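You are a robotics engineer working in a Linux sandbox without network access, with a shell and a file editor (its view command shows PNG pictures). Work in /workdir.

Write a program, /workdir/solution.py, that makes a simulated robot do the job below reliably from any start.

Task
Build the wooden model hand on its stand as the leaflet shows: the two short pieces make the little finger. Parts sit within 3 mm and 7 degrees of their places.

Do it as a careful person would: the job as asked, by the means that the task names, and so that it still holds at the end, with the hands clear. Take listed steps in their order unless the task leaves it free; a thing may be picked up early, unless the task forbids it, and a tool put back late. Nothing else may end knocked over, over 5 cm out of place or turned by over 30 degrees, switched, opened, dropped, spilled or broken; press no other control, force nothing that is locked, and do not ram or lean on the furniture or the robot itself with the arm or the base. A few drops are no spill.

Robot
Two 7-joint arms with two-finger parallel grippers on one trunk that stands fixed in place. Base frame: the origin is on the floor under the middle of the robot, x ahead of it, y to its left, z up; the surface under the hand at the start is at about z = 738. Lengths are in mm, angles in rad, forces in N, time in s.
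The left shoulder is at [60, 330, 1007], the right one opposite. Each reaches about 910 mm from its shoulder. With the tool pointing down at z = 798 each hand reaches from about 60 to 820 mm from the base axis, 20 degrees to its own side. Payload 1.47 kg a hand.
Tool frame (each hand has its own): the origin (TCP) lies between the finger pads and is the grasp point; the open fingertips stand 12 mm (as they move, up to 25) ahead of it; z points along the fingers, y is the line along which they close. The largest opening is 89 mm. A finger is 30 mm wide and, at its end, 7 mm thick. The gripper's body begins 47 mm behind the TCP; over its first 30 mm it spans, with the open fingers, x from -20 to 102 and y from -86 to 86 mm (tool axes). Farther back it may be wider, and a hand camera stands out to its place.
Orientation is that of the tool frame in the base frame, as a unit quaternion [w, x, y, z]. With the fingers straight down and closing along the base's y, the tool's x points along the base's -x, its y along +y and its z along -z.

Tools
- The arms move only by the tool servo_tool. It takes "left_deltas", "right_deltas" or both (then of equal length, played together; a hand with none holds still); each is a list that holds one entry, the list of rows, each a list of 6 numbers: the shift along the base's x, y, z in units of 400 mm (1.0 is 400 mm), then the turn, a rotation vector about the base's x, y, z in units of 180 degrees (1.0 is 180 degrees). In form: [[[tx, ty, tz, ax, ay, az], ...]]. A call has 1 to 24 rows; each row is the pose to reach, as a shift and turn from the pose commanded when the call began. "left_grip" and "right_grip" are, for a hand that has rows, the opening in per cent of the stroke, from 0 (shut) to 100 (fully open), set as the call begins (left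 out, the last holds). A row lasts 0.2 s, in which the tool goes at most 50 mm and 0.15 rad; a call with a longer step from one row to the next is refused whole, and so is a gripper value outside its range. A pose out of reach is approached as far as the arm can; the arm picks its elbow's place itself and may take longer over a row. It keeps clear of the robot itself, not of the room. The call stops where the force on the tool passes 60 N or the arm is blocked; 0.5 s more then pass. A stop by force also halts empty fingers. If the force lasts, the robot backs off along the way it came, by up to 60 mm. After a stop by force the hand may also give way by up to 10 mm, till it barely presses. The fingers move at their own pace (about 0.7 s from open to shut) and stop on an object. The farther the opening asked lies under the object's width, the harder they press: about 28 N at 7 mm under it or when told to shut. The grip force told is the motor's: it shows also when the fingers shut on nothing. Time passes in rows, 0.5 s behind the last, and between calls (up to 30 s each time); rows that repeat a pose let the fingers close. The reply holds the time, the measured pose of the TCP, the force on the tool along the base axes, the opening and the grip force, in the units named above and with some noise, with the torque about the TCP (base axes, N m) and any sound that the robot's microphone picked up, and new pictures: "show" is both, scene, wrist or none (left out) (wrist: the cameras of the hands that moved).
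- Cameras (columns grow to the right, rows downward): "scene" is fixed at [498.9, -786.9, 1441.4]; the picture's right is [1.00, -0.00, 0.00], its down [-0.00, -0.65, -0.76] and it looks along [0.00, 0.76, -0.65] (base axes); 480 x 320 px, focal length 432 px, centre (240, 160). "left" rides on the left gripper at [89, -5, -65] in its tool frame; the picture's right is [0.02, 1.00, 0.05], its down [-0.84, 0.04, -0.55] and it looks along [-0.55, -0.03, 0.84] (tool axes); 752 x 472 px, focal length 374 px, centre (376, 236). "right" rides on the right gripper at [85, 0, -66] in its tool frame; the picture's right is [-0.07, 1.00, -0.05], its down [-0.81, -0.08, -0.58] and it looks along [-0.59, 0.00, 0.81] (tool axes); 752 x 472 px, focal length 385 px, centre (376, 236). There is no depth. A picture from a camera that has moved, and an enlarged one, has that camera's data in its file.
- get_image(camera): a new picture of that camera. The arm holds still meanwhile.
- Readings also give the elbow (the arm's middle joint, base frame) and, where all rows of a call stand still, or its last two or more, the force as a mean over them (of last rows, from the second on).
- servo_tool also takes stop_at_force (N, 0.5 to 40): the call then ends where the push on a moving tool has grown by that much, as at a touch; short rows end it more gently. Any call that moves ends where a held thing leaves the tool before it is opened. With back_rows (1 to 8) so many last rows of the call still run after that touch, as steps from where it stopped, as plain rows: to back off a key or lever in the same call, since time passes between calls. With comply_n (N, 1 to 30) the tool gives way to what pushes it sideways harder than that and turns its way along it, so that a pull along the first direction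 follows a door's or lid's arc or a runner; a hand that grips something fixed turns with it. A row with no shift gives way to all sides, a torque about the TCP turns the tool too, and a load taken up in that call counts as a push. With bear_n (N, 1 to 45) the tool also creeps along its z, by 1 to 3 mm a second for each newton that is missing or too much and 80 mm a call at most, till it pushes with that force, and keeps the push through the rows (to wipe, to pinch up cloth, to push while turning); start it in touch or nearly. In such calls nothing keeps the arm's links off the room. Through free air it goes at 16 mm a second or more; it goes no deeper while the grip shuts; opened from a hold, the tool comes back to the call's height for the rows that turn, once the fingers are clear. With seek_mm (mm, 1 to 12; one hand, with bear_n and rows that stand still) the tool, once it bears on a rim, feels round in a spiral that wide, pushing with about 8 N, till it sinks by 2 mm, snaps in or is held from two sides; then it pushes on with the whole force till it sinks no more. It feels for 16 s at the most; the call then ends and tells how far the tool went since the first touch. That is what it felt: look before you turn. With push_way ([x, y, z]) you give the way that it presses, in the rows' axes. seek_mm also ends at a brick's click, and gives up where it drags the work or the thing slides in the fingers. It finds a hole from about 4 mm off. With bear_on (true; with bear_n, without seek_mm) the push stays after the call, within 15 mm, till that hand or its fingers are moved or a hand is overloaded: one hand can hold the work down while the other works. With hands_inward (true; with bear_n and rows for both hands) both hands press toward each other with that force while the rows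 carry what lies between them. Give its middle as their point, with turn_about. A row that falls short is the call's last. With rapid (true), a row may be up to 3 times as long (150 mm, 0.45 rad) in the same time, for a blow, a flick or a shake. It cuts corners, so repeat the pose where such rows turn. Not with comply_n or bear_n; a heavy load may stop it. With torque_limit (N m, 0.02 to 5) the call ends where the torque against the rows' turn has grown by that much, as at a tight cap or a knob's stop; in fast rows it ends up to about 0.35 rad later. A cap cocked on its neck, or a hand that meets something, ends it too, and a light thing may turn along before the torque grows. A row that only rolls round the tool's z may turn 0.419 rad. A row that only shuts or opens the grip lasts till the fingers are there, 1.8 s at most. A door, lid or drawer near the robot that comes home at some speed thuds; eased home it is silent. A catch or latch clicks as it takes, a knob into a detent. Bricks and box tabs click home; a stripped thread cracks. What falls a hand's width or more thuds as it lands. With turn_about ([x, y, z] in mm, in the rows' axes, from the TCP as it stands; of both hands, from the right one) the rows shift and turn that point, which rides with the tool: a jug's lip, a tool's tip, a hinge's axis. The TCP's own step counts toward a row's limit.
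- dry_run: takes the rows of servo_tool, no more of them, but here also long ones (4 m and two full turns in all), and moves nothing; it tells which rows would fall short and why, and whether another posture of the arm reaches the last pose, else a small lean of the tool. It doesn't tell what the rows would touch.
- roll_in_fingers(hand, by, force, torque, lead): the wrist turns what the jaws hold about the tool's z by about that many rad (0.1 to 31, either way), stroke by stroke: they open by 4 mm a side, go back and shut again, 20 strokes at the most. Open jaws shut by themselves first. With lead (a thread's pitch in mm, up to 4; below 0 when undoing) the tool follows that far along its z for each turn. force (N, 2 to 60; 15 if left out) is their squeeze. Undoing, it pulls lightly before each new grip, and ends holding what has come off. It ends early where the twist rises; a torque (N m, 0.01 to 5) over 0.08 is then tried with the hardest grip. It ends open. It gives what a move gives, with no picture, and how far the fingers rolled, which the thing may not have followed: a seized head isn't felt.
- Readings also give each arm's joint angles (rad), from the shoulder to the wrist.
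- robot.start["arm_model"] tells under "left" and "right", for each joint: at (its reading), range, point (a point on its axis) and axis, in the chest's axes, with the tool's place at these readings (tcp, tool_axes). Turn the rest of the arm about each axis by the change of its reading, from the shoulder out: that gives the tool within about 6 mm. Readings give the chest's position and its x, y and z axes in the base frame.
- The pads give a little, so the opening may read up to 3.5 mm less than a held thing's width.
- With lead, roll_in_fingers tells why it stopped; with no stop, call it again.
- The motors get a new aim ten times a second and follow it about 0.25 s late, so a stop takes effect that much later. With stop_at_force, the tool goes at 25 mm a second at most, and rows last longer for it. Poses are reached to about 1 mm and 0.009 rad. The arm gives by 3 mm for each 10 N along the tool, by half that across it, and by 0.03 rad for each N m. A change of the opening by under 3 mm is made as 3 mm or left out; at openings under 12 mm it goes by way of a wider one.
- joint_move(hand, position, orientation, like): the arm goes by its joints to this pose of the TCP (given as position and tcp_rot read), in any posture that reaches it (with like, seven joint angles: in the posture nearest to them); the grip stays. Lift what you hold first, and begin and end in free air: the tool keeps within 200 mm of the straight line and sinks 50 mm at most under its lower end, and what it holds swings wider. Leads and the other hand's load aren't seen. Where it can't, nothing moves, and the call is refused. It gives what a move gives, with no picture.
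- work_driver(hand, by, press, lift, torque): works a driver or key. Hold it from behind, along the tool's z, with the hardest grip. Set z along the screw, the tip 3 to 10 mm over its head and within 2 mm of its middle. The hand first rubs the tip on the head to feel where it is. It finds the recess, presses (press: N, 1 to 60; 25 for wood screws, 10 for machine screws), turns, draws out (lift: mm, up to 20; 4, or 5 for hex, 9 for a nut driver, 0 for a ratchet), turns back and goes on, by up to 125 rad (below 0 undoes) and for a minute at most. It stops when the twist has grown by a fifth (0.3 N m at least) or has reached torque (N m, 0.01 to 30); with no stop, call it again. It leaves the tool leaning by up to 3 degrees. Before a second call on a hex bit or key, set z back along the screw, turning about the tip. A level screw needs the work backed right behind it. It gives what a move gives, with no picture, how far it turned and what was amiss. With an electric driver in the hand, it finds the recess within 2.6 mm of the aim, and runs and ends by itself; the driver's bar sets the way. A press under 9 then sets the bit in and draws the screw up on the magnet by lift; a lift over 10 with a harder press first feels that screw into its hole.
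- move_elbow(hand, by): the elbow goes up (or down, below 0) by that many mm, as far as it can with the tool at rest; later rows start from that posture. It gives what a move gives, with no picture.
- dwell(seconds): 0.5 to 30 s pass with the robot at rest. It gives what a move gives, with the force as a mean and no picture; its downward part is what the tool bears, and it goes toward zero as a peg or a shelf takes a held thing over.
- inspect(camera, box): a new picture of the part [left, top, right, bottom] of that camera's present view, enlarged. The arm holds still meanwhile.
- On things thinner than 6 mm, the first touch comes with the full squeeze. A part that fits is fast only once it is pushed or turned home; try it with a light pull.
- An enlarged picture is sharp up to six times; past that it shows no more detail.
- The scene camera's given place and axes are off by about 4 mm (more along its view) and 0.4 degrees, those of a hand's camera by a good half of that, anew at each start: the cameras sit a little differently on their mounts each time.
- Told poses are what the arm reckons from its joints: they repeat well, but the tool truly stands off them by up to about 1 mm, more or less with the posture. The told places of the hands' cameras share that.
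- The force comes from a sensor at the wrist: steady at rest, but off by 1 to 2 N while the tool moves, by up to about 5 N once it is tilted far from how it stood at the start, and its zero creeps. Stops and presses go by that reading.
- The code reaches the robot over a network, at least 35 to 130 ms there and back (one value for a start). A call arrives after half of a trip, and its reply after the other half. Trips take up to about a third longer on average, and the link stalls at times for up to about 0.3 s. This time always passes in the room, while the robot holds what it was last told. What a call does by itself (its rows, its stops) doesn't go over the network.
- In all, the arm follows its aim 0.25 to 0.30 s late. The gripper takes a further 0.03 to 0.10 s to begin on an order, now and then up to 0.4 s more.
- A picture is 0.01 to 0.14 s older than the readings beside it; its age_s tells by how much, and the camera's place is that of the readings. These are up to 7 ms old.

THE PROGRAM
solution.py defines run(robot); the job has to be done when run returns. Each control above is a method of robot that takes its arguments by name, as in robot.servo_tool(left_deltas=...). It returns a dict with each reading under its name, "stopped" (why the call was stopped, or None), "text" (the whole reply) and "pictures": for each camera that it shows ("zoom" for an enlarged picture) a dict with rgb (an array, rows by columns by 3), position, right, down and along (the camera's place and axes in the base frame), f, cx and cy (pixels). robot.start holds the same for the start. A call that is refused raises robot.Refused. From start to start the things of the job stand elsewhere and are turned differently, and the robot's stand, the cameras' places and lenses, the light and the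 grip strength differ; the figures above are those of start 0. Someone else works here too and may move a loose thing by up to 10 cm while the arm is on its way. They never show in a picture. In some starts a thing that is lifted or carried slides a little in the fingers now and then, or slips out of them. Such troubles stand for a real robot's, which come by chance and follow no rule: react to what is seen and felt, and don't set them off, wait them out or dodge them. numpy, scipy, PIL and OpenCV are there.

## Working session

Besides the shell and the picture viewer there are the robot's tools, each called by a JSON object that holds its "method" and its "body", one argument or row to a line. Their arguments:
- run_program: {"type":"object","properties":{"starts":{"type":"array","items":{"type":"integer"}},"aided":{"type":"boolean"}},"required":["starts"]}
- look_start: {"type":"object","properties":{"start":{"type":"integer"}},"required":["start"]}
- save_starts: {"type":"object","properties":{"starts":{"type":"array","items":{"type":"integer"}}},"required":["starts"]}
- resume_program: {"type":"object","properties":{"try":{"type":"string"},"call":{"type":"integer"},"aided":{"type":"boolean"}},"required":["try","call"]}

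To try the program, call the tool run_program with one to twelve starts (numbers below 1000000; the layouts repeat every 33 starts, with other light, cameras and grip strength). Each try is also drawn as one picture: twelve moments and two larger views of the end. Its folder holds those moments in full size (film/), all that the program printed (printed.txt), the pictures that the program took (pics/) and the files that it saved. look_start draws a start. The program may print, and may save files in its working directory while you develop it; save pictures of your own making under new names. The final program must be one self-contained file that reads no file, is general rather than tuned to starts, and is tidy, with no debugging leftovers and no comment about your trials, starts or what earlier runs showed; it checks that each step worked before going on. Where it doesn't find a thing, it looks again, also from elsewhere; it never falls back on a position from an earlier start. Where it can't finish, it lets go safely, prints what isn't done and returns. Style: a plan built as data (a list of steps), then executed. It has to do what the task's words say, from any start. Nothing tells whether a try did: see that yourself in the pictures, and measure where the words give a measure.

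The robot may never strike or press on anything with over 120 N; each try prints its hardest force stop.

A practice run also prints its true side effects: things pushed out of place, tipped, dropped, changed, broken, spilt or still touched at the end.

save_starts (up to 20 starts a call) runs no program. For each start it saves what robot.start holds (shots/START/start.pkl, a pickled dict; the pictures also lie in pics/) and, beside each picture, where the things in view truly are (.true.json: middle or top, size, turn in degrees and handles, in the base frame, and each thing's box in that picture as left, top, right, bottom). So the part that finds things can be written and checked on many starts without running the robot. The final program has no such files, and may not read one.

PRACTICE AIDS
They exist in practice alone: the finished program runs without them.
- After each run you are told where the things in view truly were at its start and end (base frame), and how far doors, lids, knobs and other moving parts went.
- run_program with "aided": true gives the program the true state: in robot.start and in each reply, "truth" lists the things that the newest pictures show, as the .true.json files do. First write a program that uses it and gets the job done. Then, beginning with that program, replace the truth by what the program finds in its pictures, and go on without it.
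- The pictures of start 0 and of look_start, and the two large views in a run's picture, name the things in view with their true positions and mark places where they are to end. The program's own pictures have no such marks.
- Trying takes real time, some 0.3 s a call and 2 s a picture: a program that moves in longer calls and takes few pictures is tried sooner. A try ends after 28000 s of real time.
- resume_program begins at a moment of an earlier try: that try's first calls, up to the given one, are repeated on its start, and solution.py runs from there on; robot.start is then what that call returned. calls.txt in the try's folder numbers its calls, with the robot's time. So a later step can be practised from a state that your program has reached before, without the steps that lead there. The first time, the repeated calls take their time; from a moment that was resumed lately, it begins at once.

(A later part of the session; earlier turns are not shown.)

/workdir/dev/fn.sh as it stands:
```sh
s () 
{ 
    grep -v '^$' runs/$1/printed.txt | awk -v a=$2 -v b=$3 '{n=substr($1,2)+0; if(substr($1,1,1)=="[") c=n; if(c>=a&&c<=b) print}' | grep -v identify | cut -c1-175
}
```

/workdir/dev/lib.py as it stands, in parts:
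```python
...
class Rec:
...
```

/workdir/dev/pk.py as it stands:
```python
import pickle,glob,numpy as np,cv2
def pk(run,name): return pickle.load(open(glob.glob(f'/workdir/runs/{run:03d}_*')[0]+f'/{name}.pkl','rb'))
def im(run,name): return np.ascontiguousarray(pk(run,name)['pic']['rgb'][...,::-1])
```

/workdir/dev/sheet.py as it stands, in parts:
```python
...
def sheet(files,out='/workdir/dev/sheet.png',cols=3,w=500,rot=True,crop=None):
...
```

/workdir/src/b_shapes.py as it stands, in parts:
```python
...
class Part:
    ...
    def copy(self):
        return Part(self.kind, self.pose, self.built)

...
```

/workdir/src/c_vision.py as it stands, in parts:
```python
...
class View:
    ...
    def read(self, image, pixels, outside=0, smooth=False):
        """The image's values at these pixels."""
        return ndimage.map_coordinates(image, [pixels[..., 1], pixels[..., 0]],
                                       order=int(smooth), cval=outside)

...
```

```bash
cd /workdir && source dev/fn.sh; s 022_start290 240 350 | cut -c1-200
```

```text
[248 t359 c79]   pick r long tip 0.92 e40 d[-0.7  0.9 -0.4] r[-0.  0.  0.]
[251 t364 c79]  PUT index finger's tip open -1.0 cost 0.7 tcp[722.6 -65.3 965.1] z[ 0.61  0.2  -0.77] x [0.7 0.2 0.6]
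[255 t367 c80]   sight lrs long tip 0.80 e35 d[0.1 0.2 0.1] r[ 0.  -0.2  0. ] palm 0.82 e298 d[ 1.7 -0.7  0.3] r[ 0.1 -0.4  0.4]
[260 t372 c80]   sight lrs long tip 0.62 e14 d[-0.   0.1  0.1] r[-0.1 -0.1  0. ] palm 0.84 e260 d[ 1.1 -0.3 -0.7] r[ 0.1 -0.1  0. ]
[260 t372 c80]   slid lrs long tip 0.63 e15 d[-0.1  0.1  1. ] r[-0.1 -0.   0. ] palm 0.84 e262 d[ 0.9 -0.1  0.2] r[ 0.1 -0.1  0. ]
[260 t372 c82]   slid lrs long tip 0.57 e15 d[ 1.6  0.6 -2.3] r[ 1.5 -4.5 -0. ] palm 0.84 e244 d[0.8 0.1 0.4] r[ 0.2 -0.  -0. ]
[262 t380 c84]   watch left True [ 755.   94. 1031.]
[265 t380 c84]   sight lrs long tip 0.82 e35 d[ 0.1 -0.1  0. ] r[-0.1 -0.1 -0. ] palm 0.84 e301 d[-1.7  1.9 -0.9] r[0.6 0.1 0.4]
[269 t382 c85]   sight lrs long tip 0.82 e32 d[ 0.1 -0.1  0.1] r[-0.1 -0.1 -0. ] palm 0.85 e304 d[ 0.3 -0.4 -0.4] r[-0.1 -0.1 -0.1]
[269 t382 c85]   above [ 0.58 16.57  0.01] [0.0, 0.3, -0.1]
[271 t387 c85]   STOP servo_tool 9 stopped in row 9 (right hand): the force on the tool changed by as much as was asked; the commanded pose now lies on the row's line, as far 
[272 t404 c85]   SEEK ["right joints allow a turn about the tool's z of: [3.665, -3.84]", 'the right tool went since the first touch: [-0.3, -1.8, -0.6]']
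[272 t404 c85]   home [ 2.58 12.95  0.03] [1.1, 0.2, 8.4]
[276 t405 c85]   sight lrs long tip 0.78 e29 d[-0.  -0.2  0.1] r[-0.  -0.2 -0. ] palm 0.81 e267 d[-0.6  0.1  0.1] r[0.7 0.5 0.6]
[276 t405 c85]   watch left True [ 755.   94. 1032.]
[279 t405 c86]   sight lrs long tip 0.76 e28 d[-0.  -0.2  0.1] r[-0.  -0.2 -0. ] palm 0.81 e269 d[-0.5  0.1  0.1] r[0.7 0.4 0.6]
[279 t405 c86]   slid lrs long tip 0.83 e31 d[2.8 0.7 3.7] r[ 0.9 -3.1 -0. ] palm 0.83 e284 d[ 1.1 -0.9  2.6] r[0.7 0.4 0.5]
[279 t405 c87]   slid lrs long tip 0.61 e17 d[-1.  -0.6  4.7] r[-0.1 -0.   0. ] palm 0.82 e270 d[-0.9  0.2  1.4] r[0.7 0.5 0.5]
[283 t411 c89]   sight lrs long tip 0.76 e26 d[ 0.2 -0.1  0. ] r[-0.  -0.1 -0. ] palm 0.82 e295 d[-0.   0.   0.1] r[ 0.5 -0.3 -0.2]
[283 t411 c90]   slid lrs long tip 0.76 e26 d[0.5 0.1 0.3] r[ 0.2 -0.3 -0. ] palm 0.82 e296 d[0.1 0.1 0.2] r[ 0.5 -0.2 -0.3]
[283 t411 c91]   slid lrs long tip 0.65 e18 d[2.8 0.9 3.2] r[ 1.7 -4.6 -0.1] palm 0.83 e296 d[ 0.4 -0.2 -1. ] r[ 0.6 -0.2 -0.1]
[283 t411 c92]   slid lrs long tip 0.56 e13 d[3.4 1.  4.8] r[ 2.6 -7.4 -0.2] palm 0.83 e281 d[ 0.1 -0.1 -0.1] r[ 0.5 -0.1 -0.2]
[284 t415 c92]   watch left True [ 752.   93. 1033.]
[287 t415 c93]   sight lrs long tip 0.71 e21 d[ 0.2 -0.1  0. ] r[-0.  -0.1 -0. ] palm 0.81 e286 d[-0.1 -0.   0. ] r[ 0.6 -0.1 -0.2]
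[287 t415 c93]   slid lrs long tip 0.72 e22 d[0.5 0.1 0.3] r[ 0.2 -0.5 -0. ] palm 0.81 e289 d[0.  0.1 0.2] r[ 0.6 -0.1 -0.3]
[287 t415 c96]   above [ 1.7  15.15  0.02] [0.9, 0.6, 4.6]
[289 t423 c96]   STOP servo_tool 9 stopped in row 10 (right hand): the force on the tool changed by as much as was asked; the commanded pose now lies on the row's line, as far
[290 t440 c96]   SEEK ["right joints allow a turn about the tool's z of: [3.665, -3.665]", 'the right tool went since the first touch: [-0.4, 2.6, -0.2]']
[290 t440 c96]   home [ 5.85 13.72  0.03] [0.9, 0.0, 7.8]
[294 t441 c96]   sight lrs long tip 0.66 e16 d[ 0.1 -0.1 -0. ] r[-0.  -0.1 -0. ] palm 0.82 e294 d[-0.4  0.6  0.9] r[0.4 1.1 0. ]
[294 t441 c97]   slid lrs long tip 0.77 e25 d[-0.5 -0.2 -1.1] r[ 0.6 -1.7 -0.1] palm 0.82 e289 d[-1.   1.   0.2] r[ 0.4  1.1 -0. ]
[294 t441 c98]   slid lrs long tip 0.73 e23 d[1.1 0.1 7.6] r[ 1.2 -3.4 -0.1] palm 0.82 e297 d[0.  0.4 0.4] r[0.4 1.1 0. ]
[294 t441 c98]   slid lrs long tip 0.63 e15 d[9.9 3.2 7. ] r[  5.1 -14.6  -0.5] palm 0.83 e299 d[0.1 0.3 0.3] r[0.4 1.1 0. ]
[294 t441 c100]   watch left True [ 752.   93. 1034.]
[297 t441 c100]   sight lrs long tip 0.66 e16 d[ 0.1 -0.1 -0. ] r[-0.  -0.1  0. ] palm 0.82 e291 d[-0.5  0.5  0.9] r[0.4 1.2 0. ]
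[297 t441 c100]   slid lrs long tip 0.74 e28 d[-3.1 -1.3 -2.2] r[-0.5  1.   0. ] palm 0.82 e288 d[-2.4  1.7  0.2] r[0.4 1.2 0.1]
[297 t441 c101]   slid lrs long tip 0.69 e21 d[2.3 0.5 7.4] r[ 1.8 -5.1 -0.2] palm 0.83 e300 d[ 0.4 -0.   0. ] r[0.5 1.1 0.2]
[297 t441 c102]   slid lrs long tip 0.63 e15 d[10.3  3.4  6.8] r[  4.7 -13.2  -0.4] palm 0.83 e301 d[ 0.4  0.1 -0.1] r[0.5 1.1 0.1]
[301 t450 c103]   sight lrs long tip 0.85 e37 d[-0.3 -0.3 -0. ] r[-0.2  0.2  0. ] palm 0.84 e290 d[-0.2  0.1  0.4] r[-0.4  1.1  0.1]
[301 t450 c103]   watch left True [ 752.   93. 1034.]
[304 t450 c104]   sight lrs long tip 0.85 e38 d[-0.2 -0.3 -0. ] r[-0.2  0.2  0. ] palm 0.84 e289 d[-0.2  0.1  0.4] r[-0.4  1.1  0.1]
[310 t464 c105]   STOP servo_tool 4 stopped in row 16 (right hand): the force on the tool changed by as much as was asked; the commanded pose now lies on the row's line, as fa
index finger's tip: the long tip does not go onto its place in this grip
[339 t510 c111]   watch right True [ 607. -207.  939.]
[343 t510 c111]   sits lrs long tip 0.18 e-55 d[ 0.1 -0.   1.8] r[-0.4  1.2  0. ] palm 0.93 e688 d[-0.  -0.8  0. ] r[-0.   0.1  0.1]
[344 t514 c119] SURVEY table 750.3 
     stand [699. -46. 782.] up 1.0 yaw 154 m1.08 s0.67 
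     palm [699. -47. 850.] up 1.0 yaw 154 m1.20 s0.89 
     long tip [509. -83. 776.] up 1.0 yaw -0 m1.67 s0.93 
     short tip [434.  18. 782.] up 1.0 yaw 0 m1.61 s0.88 
     long tip [518. 163. 776.] up 1.0 yaw 0 m1.48 s0.83 
     long tip [586. -56. 776.] up 1.0 yaw -0 m1.41 s0.91
[344 t514 c119] CHOOSE index finger's tip right [518. 163. 750.] cost 0.2+0.0+0.7 tcp[-9.1  0.  45. ] z[ 0.64 -0.   -0.77] to [722. -66. 966.]
```

```bash
cd /workdir && source dev/fn.sh; s 022_start296 190 260 | cut -c1-200; echo ......; s 022_start296 325 400 | cut -c1-200
```

```text
[194 t287 c63]   sight lrs long joint 0.51 e11 d[-0.1  0.   0.1] r[-0.1 -0.1  0. ] palm 0.87 e506 d[-0.9  0.3 -1.5] r[-0.   0.  -0.1]
[194 t287 c63]   slid lrs long joint 0.59 e18 d[0.8 0.4 2.6] r[ 0.4 -1.4  0. ] palm 0.87 e510 d[-0.9  0.2 -1. ] r[-0.  -0.  -0.1]
[196 t297 c67]   watch left True [552.  57. 937.]
[199 t297 c67]   sight lrs long joint 0.38 e0 d[-0.2 -0.1 -0. ] r[ 0.  -0.1  0. ] palm 0.91 e435 d[-0.   0.2 -0.2] r[ 0.  -0.  -0.2]
[203 t302 c71]   sight lrs long joint 0.49 e9 d[ 0.1 -0.1  0.1] r[ 0.  -0.1  0. ] palm 0.85 e402 d[ 0.9 -2.3 -2.5] r[0.2 0.1 0.1]
[203 t302 c71]   slid lrs long joint 0.57 e16 d[2.6 1.  6.4] r[ 1.  -2.7  0. ] palm 0.90 e443 d[ 2.1 -2.4  1.5] r[ 0.1  0.1 -0.2]
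[203 t302 c74]   watch left True [552.  57. 937.]
[206 t302 c75]   sight lrs long joint 0.36 e-1 d[-0.2  0.  -0.2] r[ 0.   0.1 -0. ] palm 0.90 e441 d[-0.8  1.   0.6] r[-0.  -0.1  0. ]
[210 t312 c79]   sight lrs long joint 0.49 e10 d[-0.2  0.  -0.1] r[ 0.   0.1 -0. ] palm 0.90 e441 d[ 0.5 -1.3 -0.4] r[ 0.2  0.1 -0.1]
[210 t312 c82]   watch left True [552.  57. 937.]
[213 t312 c82]   sight lrs long joint 0.16 e-15 d[-0.1 -0.  -0. ] r[ 0. -0.  0.] palm 0.89 e433 d[-1.4  0.5 -2.2] r[0.1 0.1 0. ]
[218 t335 c86]   STOP servo_tool 4 stopped in row 16 (right hand): the force on the tool changed by as much as was asked; the commanded pose now lies on the row's line, as far
ring finger's joint: the long joint does not go onto its place in this grip
[249 t390 c94]   watch right True [ 613. -277.  966.]
[253 t390 c94]   sits lrs long joint 0.07 e-100 d[-0.3 -2.6  1.2] r[ 0.  -0.1 -0. ] palm 0.87 e591 d[0.  0.2 0.4] r[-0.2 -0.   0.5]
[254 t393 c109] SURVEY table 739.4 
     stand [ 590. -112.  770.] up 1.0 yaw -160 m0.98 s0.62 
     palm [ 590. -112.  832.] up 1.0 yaw -160 m1.19 s0.84 
     short tip [584.  55. 770.] up 1.0 yaw 0 m1.63 s0.90 
     long tip [545.  35. 777.] up 1.0 yaw 0 m1.62 s0.89 
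     long tip [503.  90. 777.] up 1.0 yaw 0 m1.61 s0.88 
     long tip [377. -99. 764.] up 1.0 yaw 0 m1.60 s0.88 
     short joint [539. 188. 758.] up 1.0 yaw 0 m1.58 s0.88 
     long joint [399.  23. 763.] up 1.0 yaw -0 m1.37 s0.88
[254 t393 c110] CHOOSE ring finger's joint right [399.  23. 740.] cost 0.0+0.0+1.2 tcp[-3.5  0.  37.4] z[ 0. -0. -1.] to [ 577. -117.  901.]
......
[331 t508 c129]   pick l long tip 0.92 e44 d[ 0.1  0.  -0.4] r[ 0. -0. -0.]
[333 t512 c129]  PUT index finger's tip open -1.3 cost 0.7 tcp[620.2 -93.2 940.8] z[ 0.06 -0.64 -0.77] x [ 0.1 -0.8  0.6]
[337 t515 c130]   sight lrs long tip 0.68 e25 d[-0.1  0.1  0.1] r[0.1 0.1 0. ] palm 0.89 e430 d[-0.5 -0.4 -0.8] r[-0.2  0.1 -0.5]
[337 t515 c130]   slid lrs long tip 0.71 e30 d[ 0.   1.7 -0.1] r[1.9 0.  0. ] palm 0.88 e427 d[-0.7 -0.3 -0.3] r[-0.3 -0.  -0.3]
[337 t515 c130]   slid lrs long tip 0.68 e22 d[-1.   9.1  0.2] r[16.   1.6 -0. ] palm 0.88 e426 d[-0.2 -0.2  0.4] r[-0.1  0.1 -0.5]
[337 t515 c131]   slid lrs long tip 0.71 e32 d[0.  1.8 7.4] r[1.9 0.  0. ] palm 0.88 e428 d[-0.8 -0.3 -0.7] r[-0.3 -0.  -0.4]
[338 t523 c133]   watch right True [ 661. -245. 1027.]
[341 t523 c133]   sight lrs long tip 0.76 e26 d[-0.2  0.   0.1] r[-0.1  0.1  0. ] palm 0.89 e514 d[-0.1 -0.2 -1.1] r[-0.2 -0.  -0.1]
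[341 t523 c133]   slid lrs long tip 0.83 e34 d[-0.3  1.7  2.5] r[2.7 0.3 0. ] palm 0.89 e516 d[0.3 0.1 1.2] r[-0.2 -0.  -0. ]
[341 t523 c134]   slid lrs long tip 0.78 e22 d[-0.3  5.6 -0.3] r[10.7  0.8  0.1] palm 0.89 e514 d[-0.6 -0.2 -0.6] r[-0.2 -0.  -0.2]
[341 t523 c135]   slid lrs long tip 0.55 e12 d[-0.4  5.3  4.4] r[9.1 0.8 0. ] palm 0.89 e514 d[-0.4 -0.1 -0.4] r[-0.2 -0.  -0.1]
[346 t531 c136]   sight lrs long tip 0.88 e35 d[-0.1  0.1  0. ] r[ 0.   0.1 -0. ] palm 0.90 e449 d[ 0.  -0.2  0.3] r[ 0.1 -0.  -0. ]
[346 t531 c136]   above [ 0.34 14.46  0.01] [-0.2, 0.0, 0.1]
[348 t536 c136]   STOP servo_tool 9 stopped in row 10 (left hand): the force on the tool changed by as much as was asked; the commanded pose now lies on the row's line, as far
[349 t547 c136]   STOP servo_tool None stopped in row 2 (left hand): it sank and bears again, or is held from two sides; the commanded pose is now the measured one
[349 t547 c136]   SEEK ["left joints allow a turn about the tool's z of: [2.443, -4.712]", 'the left tool went since the first touch: [0.5, -3.3, -4.9]', 'stopped in row 2 (le
[350 t550 c136]   home [6.77 4.61 0.02] [0.9, -0.5, 11.3]
[354 t551 c137]   sight lrs long tip 0.43 e4 d[ 0.1 -0.1 -0. ] r[ 0.1 -0.  -0. ] palm 0.73 e259 d[-1.1  0.5 -1.6] r[-2.1  0.2  0. ]
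[354 t551 c137]   slid lrs long tip 0.69 e19 d[-0.4  6.4  1. ] r[11.1  0.8 -0.1] palm 0.75 e280 d[0.3 0.7 0. ] r[-2.5  0.   0.3]
[354 t551 c138]   slid lrs long tip 0.79 e28 d[ 0.3 -2.4  0.2] r[ 0.3 -0.1 -0. ] palm 0.75 e284 d[0.4 0.7 0.5] r[-2.5  0.   0.3]
[354 t551 c139]   slid lrs long tip 0.86 e31 d[ 0.3 -1.4  7.6] r[10.4  0.8 -0.2] palm 0.75 e278 d[ 0.1  0.7 -0.2] r[-2.4  0.   0.2]
[354 t551 c140]   watch right True [ 660. -245. 1027.]
[357 t551 c140]   sight lrs long tip 0.41 e2 d[ 0.  -0.1 -0. ] r[ 0.1 -0.  -0. ] palm 0.73 e261 d[-1.   0.4 -1.2] r[-2.2  0.2  0.1]
[357 t551 c141]   slid lrs long tip 0.68 e19 d[-0.3  6.3  1.4] r[ 9.7  0.6 -0.1] palm 0.74 e278 d[0.5 0.7 0.3] r[-2.4  0.1  0.3]
[357 t551 c141]   slid lrs long tip 0.76 e26 d[ 0.3 -2.4  0.6] r[ 0.2 -0.1 -0. ] palm 0.75 e281 d[0.5 0.7 0.8] r[-2.4  0.1  0.3]
[357 t551 c142]   slid lrs long tip 0.83 e28 d[ 0.3 -1.3  8. ] r[10.2  0.8 -0.2] palm 0.75 e280 d[ 0.4  0.6 -0. ] r[-2.5  0.1  0.2]
[362 t572 c144]   STOP servo_tool 4 stopped in row 16 (left hand): the force on the tool changed by as much as was asked; the commanded pose now lies on the row's line, as far
index finger's tip: the long tip does not go onto its place in this grip
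[392 t619 c151]   watch right True [ 612. -277.  967.]
[396 t619 c151]   sits lrs long tip 0.01 e-115 d[-0.3 -0.3  0.5] r[ 0.  0. -0.] palm 0.86 e757 d[0.3 0.5 0.3] r[-0.  -0.   0.2]
[397 t623 c158] SURVEY table 739.4 
     stand [ 590. -112.  770.] up 1.0 yaw -160 m0.97 s0.63 
     palm [ 590. -112.  832.] up 1.0 yaw -160 m1.11 s0.84 
     long tip [377. -99. 764.] up 1.0 yaw 0 m1.62 s0.89 
     long tip [503.  89. 777.] up 1.0 yaw -0 m1.54 s0.86 
     short tip [583.  55. 770.] up 1.0 yaw -0 m1.52 s0.84 
     long tip [ 467. -104.  749.] up -0.0 yaw -0 m1.36 s0.89
[397 t623 c158] CHOOSE index finger's tip left [467. -80. 749.] cost 1.6+0.4+0.7 tcp[-20.5   0.   33.3] z[ 1. -0. -0.] to [624. -80. 931.]
```

```bash
cd /workdir && cat dev/show.py; cat dev/refit.py; cat src/c_vision.py
```

```text
# show.py start n [n...] : overlays of the fits recorded after call n
exec(open('/workdir/dev/lib.py').read())
ims=[]
for a in sys.argv[1:]:
    run,*ns=a.split(':'); R=Rec(run)
    for n in map(int,ns):
        r=max(R.at(n),key=lambda r:r['after'][0][3]+(r['after'][0][0]==R.at(n)[0]['after'][0][0])); op=R.optics(r); row=[]
        for k,sl in list(zip(r['views'],r['slack']))[-3:]:
            v=R.view(k,op); v.slack=sl; row.append(shade(v,overlay(v,[R.part(p) for p in r['after']],[R.part(p) for p in r['around']])))
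        print(n,r['who'],[(p[0],round(p[3],2)) for p in r['after']],np.round(r['slack'][-3:],1).tolist())
        ims+=row+[row[0]*0]*(3-len(row))
sheet(ims,cols=3,w=480,rot=False)
# refit.py RUN... : repeats the recorded fits with the present code
import os; os.environ['OMP_NUM_THREADS']=os.environ['OPENBLAS_NUM_THREADS']='1'
exec(open('/workdir/dev/lib.py').read()); cv2.setNumThreads(1)
for d in sys.argv[1:]:
  R=Rec(d.split('/')[-1]); seen=set(); pos=[]; neg=[]; riv=[]
  for r in R.recs:
    first_=r['n'] not in seen
    if r['who'] in('identify','sits','pick','sight') and first_ or r['who']=='match' and r['after'][0][3]>.5:
      seen.add(r['n']); op=R.optics(r); P=[R.part(p) for p in r['before']]
      fit(P,[R.view(k,op) for k in r['views']],r['spread'],r['reaches'],[R.part(p) for p in r['around']])
      for p,a in zip(P,r['after']):
        (neg if a[3]<.3 or r['who']=='match' and a[3]<.68 else pos).append([a[3],p.support,distance(p.pose,a[1]),r['n']])
  pos=np.array(pos); neg=np.array(neg).reshape(-1,4); w=pos[pos[:,2].argmax()]
  print(d[-8:],'mean',pos[:,:2].mean(0),'p10',np.percentile(pos[:,:2],10,0),'min',pos[:,:2].min(0),'@%d'%pos[pos[:,1].argmin(),3],'moved %.1f@%d'%(w[2],w[3]),'neg',[x[:,:2].max(0) for x in (neg[neg[:,0]<.3],neg[neg[:,0]>=.3]) if len(x)],flush=True)
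# ------------------------------------------------------------------ vision

class Optics:
    """What the pictures have taught: the kit's size and how each camera really sits."""

    def __init__(self):
        self.gains = {name: np.ones(3) for name in ("left", "right", "scene")}
        self.reset()

    def reset(self):
        self.scale = 1.0
        self.trim = {name: np.zeros(6) for name in self.gains}

    def balance(self, camera, rgb):
        """Takes the brightest things in a whole picture as white."""
        pixels = cv2.blur(np.float32(rgb), (3, 3))[::4, ::4].reshape(-1, 3) + 1
        white = np.median(pixels[pixels.min(1) >= np.percentile(pixels.min(1), 95)], 0)
        self.gains[camera] = np.clip(white[1] / white, 0.9, 1.1)


# Outline points, the normals of the planes through them and the camera, how far out
# along those the edge lies, mm per pixel, how sure the edge is and how sure it should be.
Edges = namedtuple("Edges", "points planes gap grain trust expected")


def camera_pose(picture):
    pose = shift(picture["position"])
    pose[:3, :3] = np.array([picture[k] for k in ("right", "down", "along")]).T
    return pose


class View:
    """One picture, with its colour maps and a mask of what hides the table."""

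    def __init__(self, picture, camera, optics):
        self.camera, self.optics = camera, optics
        self.told = camera_pose(picture)
        self.f = picture["f"]
        self.middle = np.array([picture["cx"], picture["cy"]]) - 0.5
        self.rgb = picture["rgb"]
        r, g, b = cv2.split(cv2.GaussianBlur(np.float32(self.rgb * optics.gains[camera]), (0, 0), 0.9))
        total = r + g + b + 60
        self.warmth = (1.3 * r - 0.3 * g - b) / total
        self.redness = (r - g) / total
        self.light = (r + g + b) / 3
        self.glare = cv2.blur(self.rgb[..., 0], (3, 3)) > 240
        self.hidden = np.zeros(r.shape, np.uint8)
        self.slack = np.zeros(3)
        self.doubt = 0.4
        self.mend_glare()

    def mend_glare(self):
        """Gives overexposed patches the colour of wood where wood surrounds them."""
        patches, count = ndimage.label(self.glare & (self.warmth < 0.09))
        borders = cv2.dilate(np.float32(patches), None) * (patches == 0)
        wooden = ndimage.sum((self.warmth >= 0.09) - 0.22, borders, np.arange(count + 1)) > 0
        self.warmth[wooden[patches] & (patches > 0)] = 0.12

    @property
    def pose(self):
        trim = self.optics.trim[self.camera]
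        return shift(self.slack) @ self.told @ shift(trim[:3]) @ turn(trim[3:])

    def stuffs(self):
        """Masks of wood, of the green mat, and of other pale and dark things."""
        wood = (self.warmth > 0.065) & (self.redness > -0.01)
        mat = (self.redness < min(0.33 * np.percentile(self.redness, 4), -0.01)) & ~wood & ~self.glare
        dark = self.light < 0.5 * np.percentile(self.light, 98)
        other = ~wood & ~mat
        masks = np.dstack([wood, mat, other & ~dark, other & dark])
        return np.float32(masks & (self.hidden == 0)[..., None])

    def project(self, points):
        """Pixels and depths of points given in the base frame."""
        pose = self.pose
        local = (points - pose[:3, 3]) @ pose[:3, :3]
        depth = np.maximum(local[..., 2], 1.0)
        return self.middle + self.f * local[..., :2] / depth[..., None], depth

    def read(self, image, pixels, outside=0, smooth=False):
        """The image's values at these pixels."""
        return ndimage.map_coordinates(image, [pixels[..., 1], pixels[..., 0]],
                                       order=int(smooth), cval=outside)

    def paint(self, mask, points, margin=0.0):
        """Fills the outline of a convex solid, widened by a margin in mm."""
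        pixels, depth = self.project(points)
        if depth.min() > 1:
            hull = cv2.convexHull(np.int32(np.clip(np.round(pixels), -20000, 20000)))
            cv2.fillConvexPoly(mask, hull, 1)
            if margin:
                width = int(min(2 * margin * self.f / depth.mean(), 3000)) + 1
                cv2.polylines(mask, [hull], True, 1, width)

    def depth_of(self, solid):
        return self.project(solid.points.mean(0))[1]

    def cover(self, solids, margin=0.0):
        """The mask of what the wooden ones of these solids cover."""
        mask = np.zeros_like(self.hidden)
        for solid in solids:
            if solid.look != "dark":
                self.paint(mask, solid.points, margin)
        return mask

    def surroundings(self, part, parts):
        """Masks of what may stand in front of the part, and of the other parts behind it."""
        depth = max(map(self.depth_of, part.solids(self.optics.scale)))
        solids = [s for other in set(parts) - {part} for s in other.solids(self.optics.scale)]
        return (self.cover([s for s in solids if self.depth_of(s) < depth], 0.7) | self.hidden,
                self.cover([s for s in solids if self.depth_of(s) >= depth], 0.7))

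    def rim(self, points):
        """Points along a convex solid's outline, and the outward normals in the picture."""
        pixels, depth = self.project(points)
        order = cv2.convexHull(np.float32(pixels), returnPoints=False)[:, 0]
        order = np.r_[order, order[0]]
        sides = np.diff(pixels[order], axis=0)
        ends = np.r_[0, np.cumsum(np.linalg.norm(sides, axis=1) + 1e-9)]
        step = max(2.0, self.f / depth.mean(), ends[-1] / 150)
        at = np.arange(step / 2, ends[-1], step)
        side = np.searchsorted(ends, at) - 1
        share = ((at - ends[side]) / (ends[side + 1] - ends[side]))[:, None]
        found = points[order[side]] * (1 - share) + points[order[side + 1]] * share
        return found, unit(sides[side][:, ::-1] * [1, -1])

    def outline(self, part, surroundings, reach):
        """The part's outline as far as it is in sight: points, normals and looks."""
        solids = part.solids(self.optics.scale)
        rims = [self.rim(solid.points) for solid in solids]
        points, normals = (np.vstack(column) for column in zip(*rims))
        looks = np.concatenate([[s.look] * len(rim[0]) for s, rim in zip(solids, rims)])
        pixels, depth = self.project(points)
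        front, behind = surroundings
        beyond = pixels + 2.5 * normals
        far = beyond + ((reach + 1.5) * self.f / depth)[:, None] * normals
        clear = (self.read(front, beyond, 1) | self.read(front, pixels - normals, 1)) == 0
        clear &= self.read(behind, beyond) <= self.read(behind, far)
        clear &= (self.read(self.cover(solids), pixels + 1.5 * normals) == 0) | np.isin(looks, ("peg", "tenon"))
        return points[clear], normals[clear], looks[clear]

    def edges(self, part, surroundings, reach):
        """Seeks the picture's edges within reach (mm) of the part's outline."""
        points, normals, looks = self.outline(part, surroundings, reach)
        if not len(points):
            return None
        pixels, depth = self.project(points)
        grain = depth / self.f
        span = int(np.clip(reach / grain.mean(), 2, 120)) + 1
        steps = np.arange(-span - 2, span + 3)
        line = pixels[:, None] + steps[:, None] * normals[:, None]
        values = np.array([self.read(image, line, np.nan, True)
                           for image in (self.warmth, self.redness, self.light)])
        values[:, self.read(self.hidden, line) > 0] = np.nan
        warmth, redness, light = values[0], values[1], values[2] + 20
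        colour = np.array([warmth * light, 1.5 * redness * light, 0.2 * light])
        change = np.linalg.norm(colour[..., 1:-3] - colour[..., 3:-1]
                                + 0.5 * (colour[..., :-4] - colour[..., 4:]), axis=0)
        middle, before, after = change[:, 1:-1], change[:, :-2], change[:, 2:]
        warmer, redder, lighter = (v[:, 1:-5] - v[:, 5:-1] for v in (warmth, redness, 0.2 * np.log(light)))
        wood = warmth > 0.055
        dark, pegs = (looks == "dark")[:, None], (looks == "peg")[:, None] & wood[:, 5:-1]
        cue = np.select([dark, pegs], [redder - lighter, warmer - lighter], warmer)
        contrast = middle / light[:, 3:-3]
        peak = (middle >= before) & (middle > after) & (contrast > 0.045)
        wooden = ndimage.maximum_filter1d((warmth > 0.04) | (light > 250), 5, mode="nearest", origin=2)[:, 1:-5]
        peak &= np.where(dark | pegs, cue > 0.02, wooden)
        merit = np.where(peak, np.minimum(contrast, 0.1) + np.clip(cue, 0, 0.15), 0)
        best = (np.arange(len(points)), np.argmax(merit * np.exp(-(steps[3:-3] / span) ** 2), 1))
        bend = np.minimum(before[best] - 2 * middle[best] + after[best], -1e-9)
        offset = steps[3:-3][best[1]] + 0.5 * (before[best] - after[best]) / bend
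        trust = np.where(merit[best] > 0, np.clip(cue[best] / 0.06, 0.3, 1), 0)
        expected = np.where(wood[:, span + 5] & wood[:, span] & (looks == "wood"), 0.3, 1.0)
        planes = np.c_[normals, -np.sum(normals * (pixels - self.middle), 1) / self.f]
        gap = np.where(trust > 0, offset, 0) * grain / np.linalg.norm(planes, axis=1)
        return Edges(points, unit(planes) @ self.pose[:3, :3].T, gap, grain, trust,
                     np.maximum(expected, trust))


SEEN, SURE = 0.35, 0.68

# How far a part may be from where it is believed to be: shifts, then turns, in its own axes.
FIXED = np.full(6, 1e-4)
UPRIGHT = np.array([20, 20, 1.0, 1e-4, 1e-4, 0.5])
STEADY = np.array([0.2, 0.2, 0.2, 0.005, 0.005, 0.005])
SLID = np.array([4, 0.2, 4, 0.005, 0.1, 0.005])
RELEASED = np.array([4, 4, 4, 0.02, 0.02, 0.02])
MOUNTED = np.array([4, 4, 2, 0.01, 0.01, 0.05])
OPTICS_SPREAD = {"scale": [0.05], "left": [2.0] * 3 + [0.004] * 3, "right": [2.0] * 3 + [0.004] * 3,
                 "scene": [5.0] * 3 + [0.008] * 3}


def fit(parts, views, spread=UPRIGHT, reaches=(6, 4, 2.5, 1.5, 1), around=(), calibrate=()):
    """Moves the parts till their outlines lie on the pictures' edges.

    spread tells how far a part may shift and turn (its own axes). calibrate names what
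    else is fitted: the kit's "scale" and the seats of cameras. Each part's support
    becomes the share of its outline that was found; its evidence also grows with the length.
    """
    if not views:
        return
    optics = views[0].optics
    cameras = list(optics.trim)
    size = 6 * len(parts)
    trims = size + 1
    slacks = trims + 6 * len(cameras)
    spreads = np.concatenate([np.broadcast_to(spread, (len(parts), 6)).ravel(),
                              *(np.multiply(OPTICS_SPREAD[name], 1 if name in calibrate else 1e-4)
                                for name in ("scale", *cameras)),
                              np.repeat([view.doubt for view in views], 3)])
    spreads[[6 * p + 5 for p, part in enumerate(parts) if part.kind in PIECES]] = 1e-4
    gone = np.zeros(len(spreads))
    gone[trims:slacks] = np.concatenate([optics.trim[c] * (c in calibrate) for c in cameras])
    for view in views:
        view.slack = np.zeros(3)
    surroundings = {}
    for reach in reaches:
        normal = np.diag(spreads ** -2.0)
        pull = -gone / spreads ** 2
        tally = np.zeros((len(parts), 2))
        pivots = [part.middle(optics.scale) for part in parts]
        for v, view in enumerate(views):
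            eye, axes = view.pose[:3, 3], view.pose[:3, :3]
            for p, part in enumerate(parts):
                if (v, p) not in surroundings or len(parts) > 1:
                    surroundings[v, p] = view.surroundings(part, [*parts, *around])
                edges = view.edges(part, surroundings[v, p], reach)
                if edges is None:
                    continue
                points, planes, gap, grain, trust, expected = edges
                tally[p] += trust @ np.exp(-(gap / (0.6 + 0.7 * grain)) ** 2), expected.sum()
                weight = trust / ((0.3 + grain) * (1 + (gap / (0.35 * reach + 0.5 * grain)) ** 2)) ** 2
                own = part.pose[:3, :3]
                slope = np.c_[planes @ own, np.cross(points - pivots[p], planes) @ own,
                              np.sum(planes * (points - part.pose[:3, 3]), 1),
                              -planes @ axes, -np.cross(points - eye, planes) @ axes, -planes]
                trim = trims + 6 * cameras.index(view.camera)
                at = np.r_[6 * p:6 * p + 6, size, trim:trim + 6, slacks + 3 * v:slacks + 3 * v + 3]
                normal[np.ix_(at, at)] += slope.T @ (slope * weight[:, None])
                pull[at] += slope.T @ (weight * gap)
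        change = np.linalg.solve(normal, pull)
        gone += change
        for p, part in enumerate(parts):
            part.pose = nudged(part.pose, *change[6 * p:6 * p + 6].reshape(2, 3) @ part.pose[:3, :3].T, pivots[p])
            part.support, part.evidence = tally[p, 0] / (tally[p, 1] + 5), tally[p] @ [1, -0.4]
        optics.scale *= 1 + change[size]
        for camera, step in zip(cameras, change[trims:slacks].reshape(-1, 6)):
            optics.trim[camera] += step
        for view, step in zip(views, change[slacks:].reshape(-1, 3)):
            view.slack = view.slack + step
```

```bash
cd /workdir && source dev/fn.sh; s 022_start296 160 194 | cut -c1-200; grep -n "STEADY\|SLID\|MOUNTED\|RELEASED" src/*.py | head -20
```

```text
[161 t250 c59]   sight lrs long joint 0.83 e46 d[ 0.   0.2 -0. ] r[-0. -0.  0.] palm 0.88 e526 d[-0.1 -0.2 -0.9] r[ 0.2 -0.   0. ]
[166 t255 c59]   sight lrs long joint 0.87 e39 d[0.  0.1 0. ] r[-0.1 -0.1 -0. ] palm 0.86 e402 d[ 0.3 -0.1 -0.1] r[ 0.1 -0.   0.3]
[166 t255 c59]   above [ 0.93 15.02  0.01] [-0.2, 0.1, 0.1]
[168 t260 c59]   home [ 0.34 -0.08  0.01] [-0.4, -0.3, 3.4]
[173 t264 c60]   sits lrs long joint 0.91 e151 d[-0.4  0.2  0.2] r[-0.2  0.  -0. ] palm 0.87 e494 d[0.1 0.1 0.4] r[-0.3 -0.1 -0.2]
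[173 t264 c61] CHOOSE ring finger's joint right [604. 174. 741.] cost 0.6+0.0+1.1 tcp[-16.1   0.   36.6] z[ 0.64 -0.   -0.77] to [ 565. -122.  900.]
[183 t275 c62]   pick r long joint 0.93 e47 d[0.5 0.4 0.1] r[ 0.  0. -0.]
[185 t279 c62]  PUT ring finger's joint open -0.8 cost 1.1 tcp[ 564.9 -121.5  900. ] z[ 0.6   0.22 -0.77] x [0.7 0.3 0.6]
[189 t281 c62]   sight lrs long joint 0.89 e51 d[-0.3 -0.1  0. ] r[-0. -0.  0.] palm 0.87 e540 d[ 0.6 -0.1  0.3] r[ 0.1 -0.1  0.2]
[194 t287 c63]   sight lrs long joint 0.51 e11 d[-0.1  0.   0.1] r[-0.1 -0.1  0. ] palm 0.87 e506 d[-0.9  0.3 -1.5] r[-0.   0.  -0.1]
[194 t287 c63]   slid lrs long joint 0.59 e18 d[0.8 0.4 2.6] r[ 0.4 -1.4  0. ] palm 0.87 e510 d[-0.9  0.2 -1. ] r[-0.  -0.  -0.1]
src/c_vision.py:185:STEADY = np.array([0.2, 0.2, 0.2, 0.005, 0.005, 0.005])
src/c_vision.py:186:SLID = np.array([4, 0.2, 4, 0.005, 0.1, 0.005])
src/c_vision.py:187:RELEASED = np.array([4, 4, 4, 0.02, 0.02, 0.02])
src/c_vision.py:188:MOUNTED = np.array([4, 4, 2, 0.01, 0.01, 0.05])
src/g_bench.py:273:        fit([part], self.close_ups(*part.sphere(self.scale)), STEADY, (2.5, 1.5, 1))
src/h_builder.py:248:            fit(tries, views, [spread, MOUNTED][:len(parts)], (7, 5, 3.5, 2.5, 1.5, 1, 1), around)
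src/h_builder.py:251:        steady = fitted(STEADY)
src/h_builder.py:254:        slid = max((fitted(SLID, *start) for start in itertools.product((0, 8, 16), (0, 0.3, -0.3))),
src/h_builder.py:349:            fit(found, views, [RELEASED, MOUNTED], (4, 2.5, 1.5, 1, 1), set(self.parts()) - {base})
```

```bash
cd /workdir && python3 dev/show.py 022_start296:189:194:199:213:354
```

```text
189 sight [('long joint', np.float64(0.89)), ('palm', np.float64(0.87))] [[1.6, -0.0, -0.9], [0.3, 0.1, -0.0], [0.9, -0.7, 0.6]]
194 sight [('long joint', np.float64(0.59)), ('palm', np.float64(0.87))] [[0.6, 0.7, -1.5], [0.1, -0.2, 0.0], [-0.0, -0.0, -0.1]]
199 sight [('long joint', np.float64(0.42)), ('palm', np.float64(0.91))] [[0.5, 0.3, -0.2], [-0.0, 0.0, -0.0], [0.7, -0.4, 0.3]]
213 sight [('long joint', np.float64(0.52)), ('palm', np.float64(0.9))] [[-1.5, 1.5, -1.8], [0.1, -0.1, 0.1], [-1.4, 1.0, -1.5]]
354 sight [('long tip', np.float64(0.86)), ('palm', np.float64(0.75))] [[-0.1, 0.0, -0.0], [0.1, -1.5, 0.0], [0.8, -0.3, 1.2]]
```

View /workdir/dev/sheet.png

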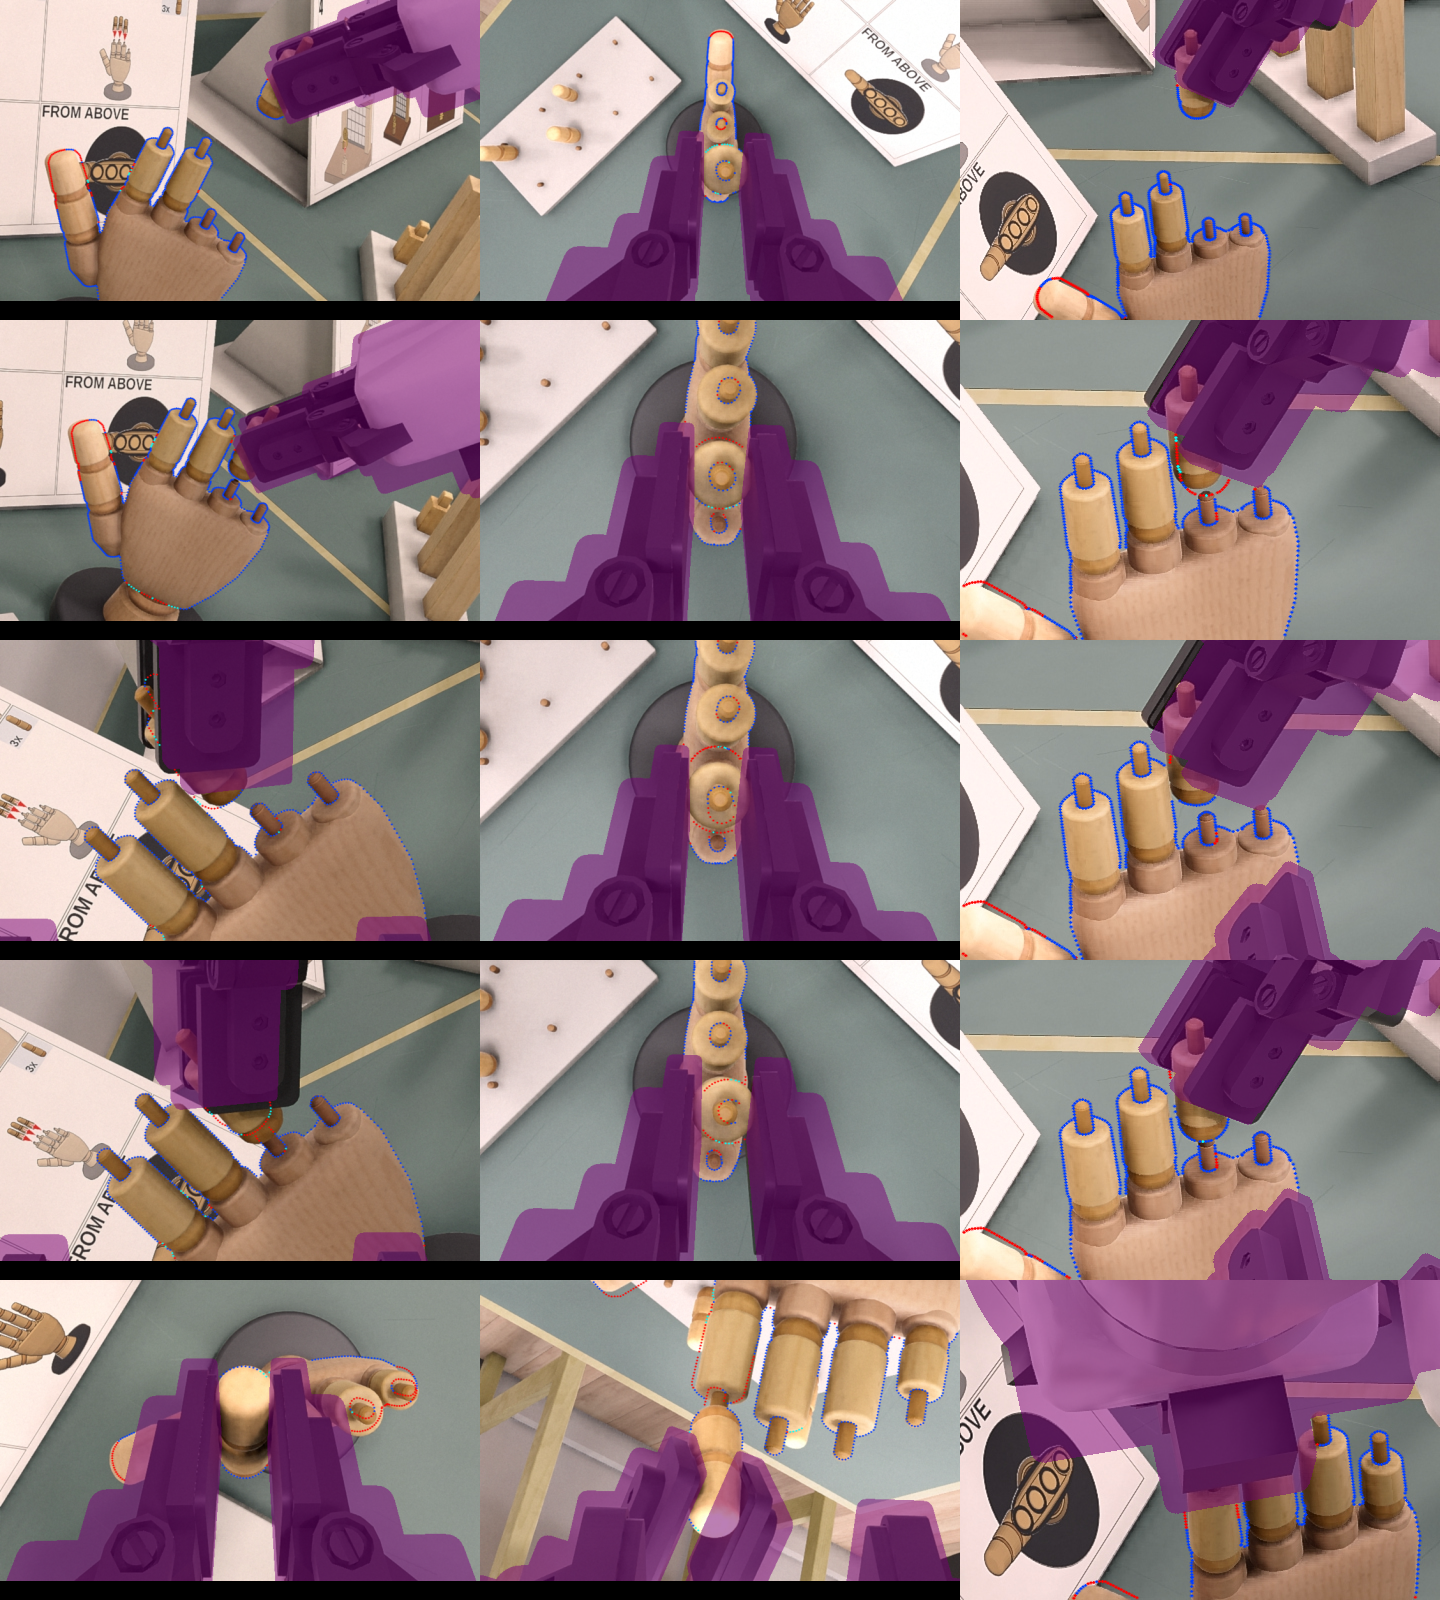

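```bash
cd /workdir && cat dev/lib.py; sed -n 183,222p runs/022_start296/calls.txt | cut -c1-230
```

```text
import glob,sys,time
sys.path.insert(0,'/workdir/dev')
for f in sorted(glob.glob('/workdir/src/[a-y]_*.py')): exec(compile(open(f).read(),f,'exec'))
from pk import *; from sheet import sheet; from tab import load
np.set_printoptions(precision=2,suppress=True,linewidth=170)
KIND={'wrist stand':'stand','wooden palm':'palm','thick thumb':'thumb','long finger joint':'long joint','short finger joint':'short joint','long fingertip':'long tip','short fingertip':'short tip'}
def true_part(t):
    P=shift([*t['centre'][:2],t['foot_top_z'][0]])@turn(Z*np.radians(t['yaw']))
    if 'palm' in t['name']: P=P@shift(X*7.9*t['size'][2]/95)
    return Part(KIND[t['name']],P)
def overlay(v,parts,around=(),k=1):
    o=cv2.resize(np.ascontiguousarray(v.rgb[...,::-1]),None,fx=k,fy=k,interpolation=cv2.INTER_CUBIC)
    for p in parts:
        e=v.edges(p,v.surroundings(p,[*parts,*around]),1.2)
        if e is None: continue
        for (x,y),g,r,t in zip(v.project(e.points)[0],e.gap,e.grain,e.trust):
            cv2.circle(o,(int(((x+.5)*k-.5)*16),int(((y+.5)*k-.5)*16)),14,((255,60,0) if t>.5 else (255,255,0)) if t and abs(g)<0.4+0.8*r else (0,0,255),-1,cv2.LINE_AA,4)
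    return o
class _R: pass
def survey_data(L):
    S=pickle.load(open(glob.glob(f'/workdir/runs/01[1-4]_start{132+L}/survey.pkl')[0],'rb'))
    r=_R(); r.start={**S[0][2],'pictures':{n:p for n,p,_ in S[:3]}}
    link=Link(r); arms={n:Arm(link,n) for n in('left','right')}; op=Optics(); views=[]; T={}
    for n,p,rd in S:
        link.readings=rd; op.balance(n,p['rgb']); v=View(p,n,op)
        for a in arms.values():
            for h,m in a.hulls(): v.paint(v.hidden,h,m)
        views.append(v)
        for t in rd.get('truth') or []:
            if 'centre' in t: T[(t['name'],round(t['centre'][0]/15),round(t['centre'][1]/15))]=t
    U=[]
    for t in T.values():
        if not any(u['name']==t['name'] and np.linalg.norm(np.subtract(u['centre'],t['centre']))<12 for u in U): U.append(t)
    return views,U,arms
def crops(views,parts,r=70,size=150,around=()):
    out=[]
    for v in views:
        px,d=v.project(parts[0].middle(v.optics.scale)); h=r*v.f/d; k=size/2/h
        if d<20 or k>8: out.append(np.zeros((size,size,3),np.uint8)); continue
        o=overlay(v,parts,around,k); hid=cv2.resize(v.hidden,o.shape[1::-1])>0; o[hid]=o[hid]//2+np.uint8([60,0,60])
        out.append(cv2.warpAffine(o,np.float32([[1,0,size/2-px[0]*k],[0,1,size/2-px[1]*k]]),(size,size)))
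    return out
STEP={s.name:s for s in PLAN}
class Rec:
    def __init__(s,run):
        s.dir=sorted(glob.glob(f'/workdir/runs/{run}' if '_' in str(run) else f'/workdir/runs/*_start{run}'))[-1]; s.start,s.recs,s.V=pickle.load(open(s.dir+'/rec.pkl','rb'))
    def at(s,n,who=None): return [r for r in s.recs if r['n']==n and (r['who']==who if who else r['who'] not in('state','tour'))]
    def optics(s,r): op=Optics(); op.scale=r['optics'][0]; op.trim={k:v.copy() for k,v in r['optics'][1].items()}; return op
    def view(s,n,op):
        d=s.V[n]; op.gains[d['camera']]=d['gain']; T=d['told']
        v=View(dict(rgb=cv2.imdecode(d['jpg'],1),position=T[:3,3],right=T[:3,0],down=T[:3,1],along=T[:3,2],f=d['f'],cx=d['middle'][0]+.5,cy=d['middle'][1]+.5),d['camera'],op)
        v.hidden=cv2.imdecode(d['hidden'],0); v.doubt=d['doubt']; return v
    def part(s,t):
        if not t: return None
        p=Part(t[0],t[1].copy(),[STEP[n] for n in t[2]]); p.support=t[3]; return p
    def builder(s,r):
        rb=_R(); rb.start={**s.start,'pictures':{n:{**p,'rgb':np.zeros(p['rgb'].shape[:2]+(3,),np.uint8)} for n,p in s.start['pictures'].items()}}
        b=Builder(rb); b.link.readings=r['readings']; b.optics=s.optics(r); b.fixtures=r.get('fixtures',b.fixtures); b.table,b.clutter,b.spots=r['table'],r['clutter'],r['spots']
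        b.stand,b.hand,b.loose=s.part(r['stand']),s.part(r['hand']),[s.part(p) for p in r['loose']]; b.parks={b.arms[n]:j for n,j in r['parks'].items()}
        for n,(p,g) in r['held'].items(): b.arms[n].held,b.arms[n].grip=s.part(p),Grip(*g)
        return b
def shade(v,o): h=cv2.resize(v.hidden,o.shape[1::-1])>0; o[h]=o[h]//2+np.uint8([60,0,60]); return o
def world(L):
    R=Rec.__new__(Rec); R.start,r=pickle.load(open(f'/workdir/dev/worlds/{L}.pkl','rb')); return R.builder(r)
def plan_view(b,size=250):
    im=np.zeros((400,520,3),np.uint8); at=lambda p:(int((620-p[1])/2.4),int((1100-p[0])/2.4))
    for p in b.clutter[np.argsort(b.clutter[:,2])]:
        h=p[2]-b.table
        if p[3]<40: cv2.circle(im,at(p),1,(120,120,120) if p[3]>10 else (255,120,0) if p[3]==2 else (0,int(max(0,255-1.6*h)),255),-1)
    for q in b.parts():
        for p in q.points(SKIN,b.scale)[::3]: cv2.circle(im,at(p),1,(255,255,255),-1)
    for p in b.spots: cv2.circle(im,at(p),5,(0,255,0),2)
    return im
183 275.2 s inspect
184 276.7 s servo_tool
185 279.2 s servo_tool
186 281.4 s joint_move
187 281.5 s inspect
188 281.7 s inspect
189 281.8 s inspect
190 283.3 s servo_tool
191 286.6 s servo_tool
192 286.7 s inspect
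193 286.8 s inspect
194 287.0 s inspect
195 294.3 s joint_move
196 297.1 s joint_move
197 297.2 s inspect
198 297.4 s inspect
199 297.5 s inspect
200 302.3 s servo_tool
201 302.4 s inspect
202 302.6 s inspect
203 302.7 s inspect
204 306.6 s inspect
205 306.8 s inspect
206 306.9 s inspect
207 311.8 s servo_tool
208 311.9 s inspect
209 312.1 s inspect
210 312.2 s inspect
211 316.0 s inspect
212 316.2 s inspect
213 316.5 s inspect
214 322.1 s servo_tool
215 325.3 s joint_move
216 328.5 s joint_move
217 331.5 s joint_move
218 335.4 s servo_tool
219 336.9 s servo_tool
220 338.5 s servo_tool
221 340.2 s servo_tool
222 342.8 s joint_move
```

```bash
cd /workdir && cat > dev/raw.py <<'E'
# raw.py run:n:n.. : raw views with the believed outline
exec(open('/workdir/dev/lib.py').read())
ims=[]
for a in sys.argv[1:]:
    run,*ns=a.split(':'); R=Rec(run)
    for n in map(int,ns):
        im=cv2.imdecode(R.V[n]['jpg'],1)[...,::-1].copy(); cv2.putText(im,str(n),(5,25),0,.9,(0,0,255),2); ims.append(im)
sheet(ims,cols=2,w=720,rot=False)
E
python3 dev/raw.py 022_start296:188:189:193:194:202:203:209:210
```

```text
(no output)
```

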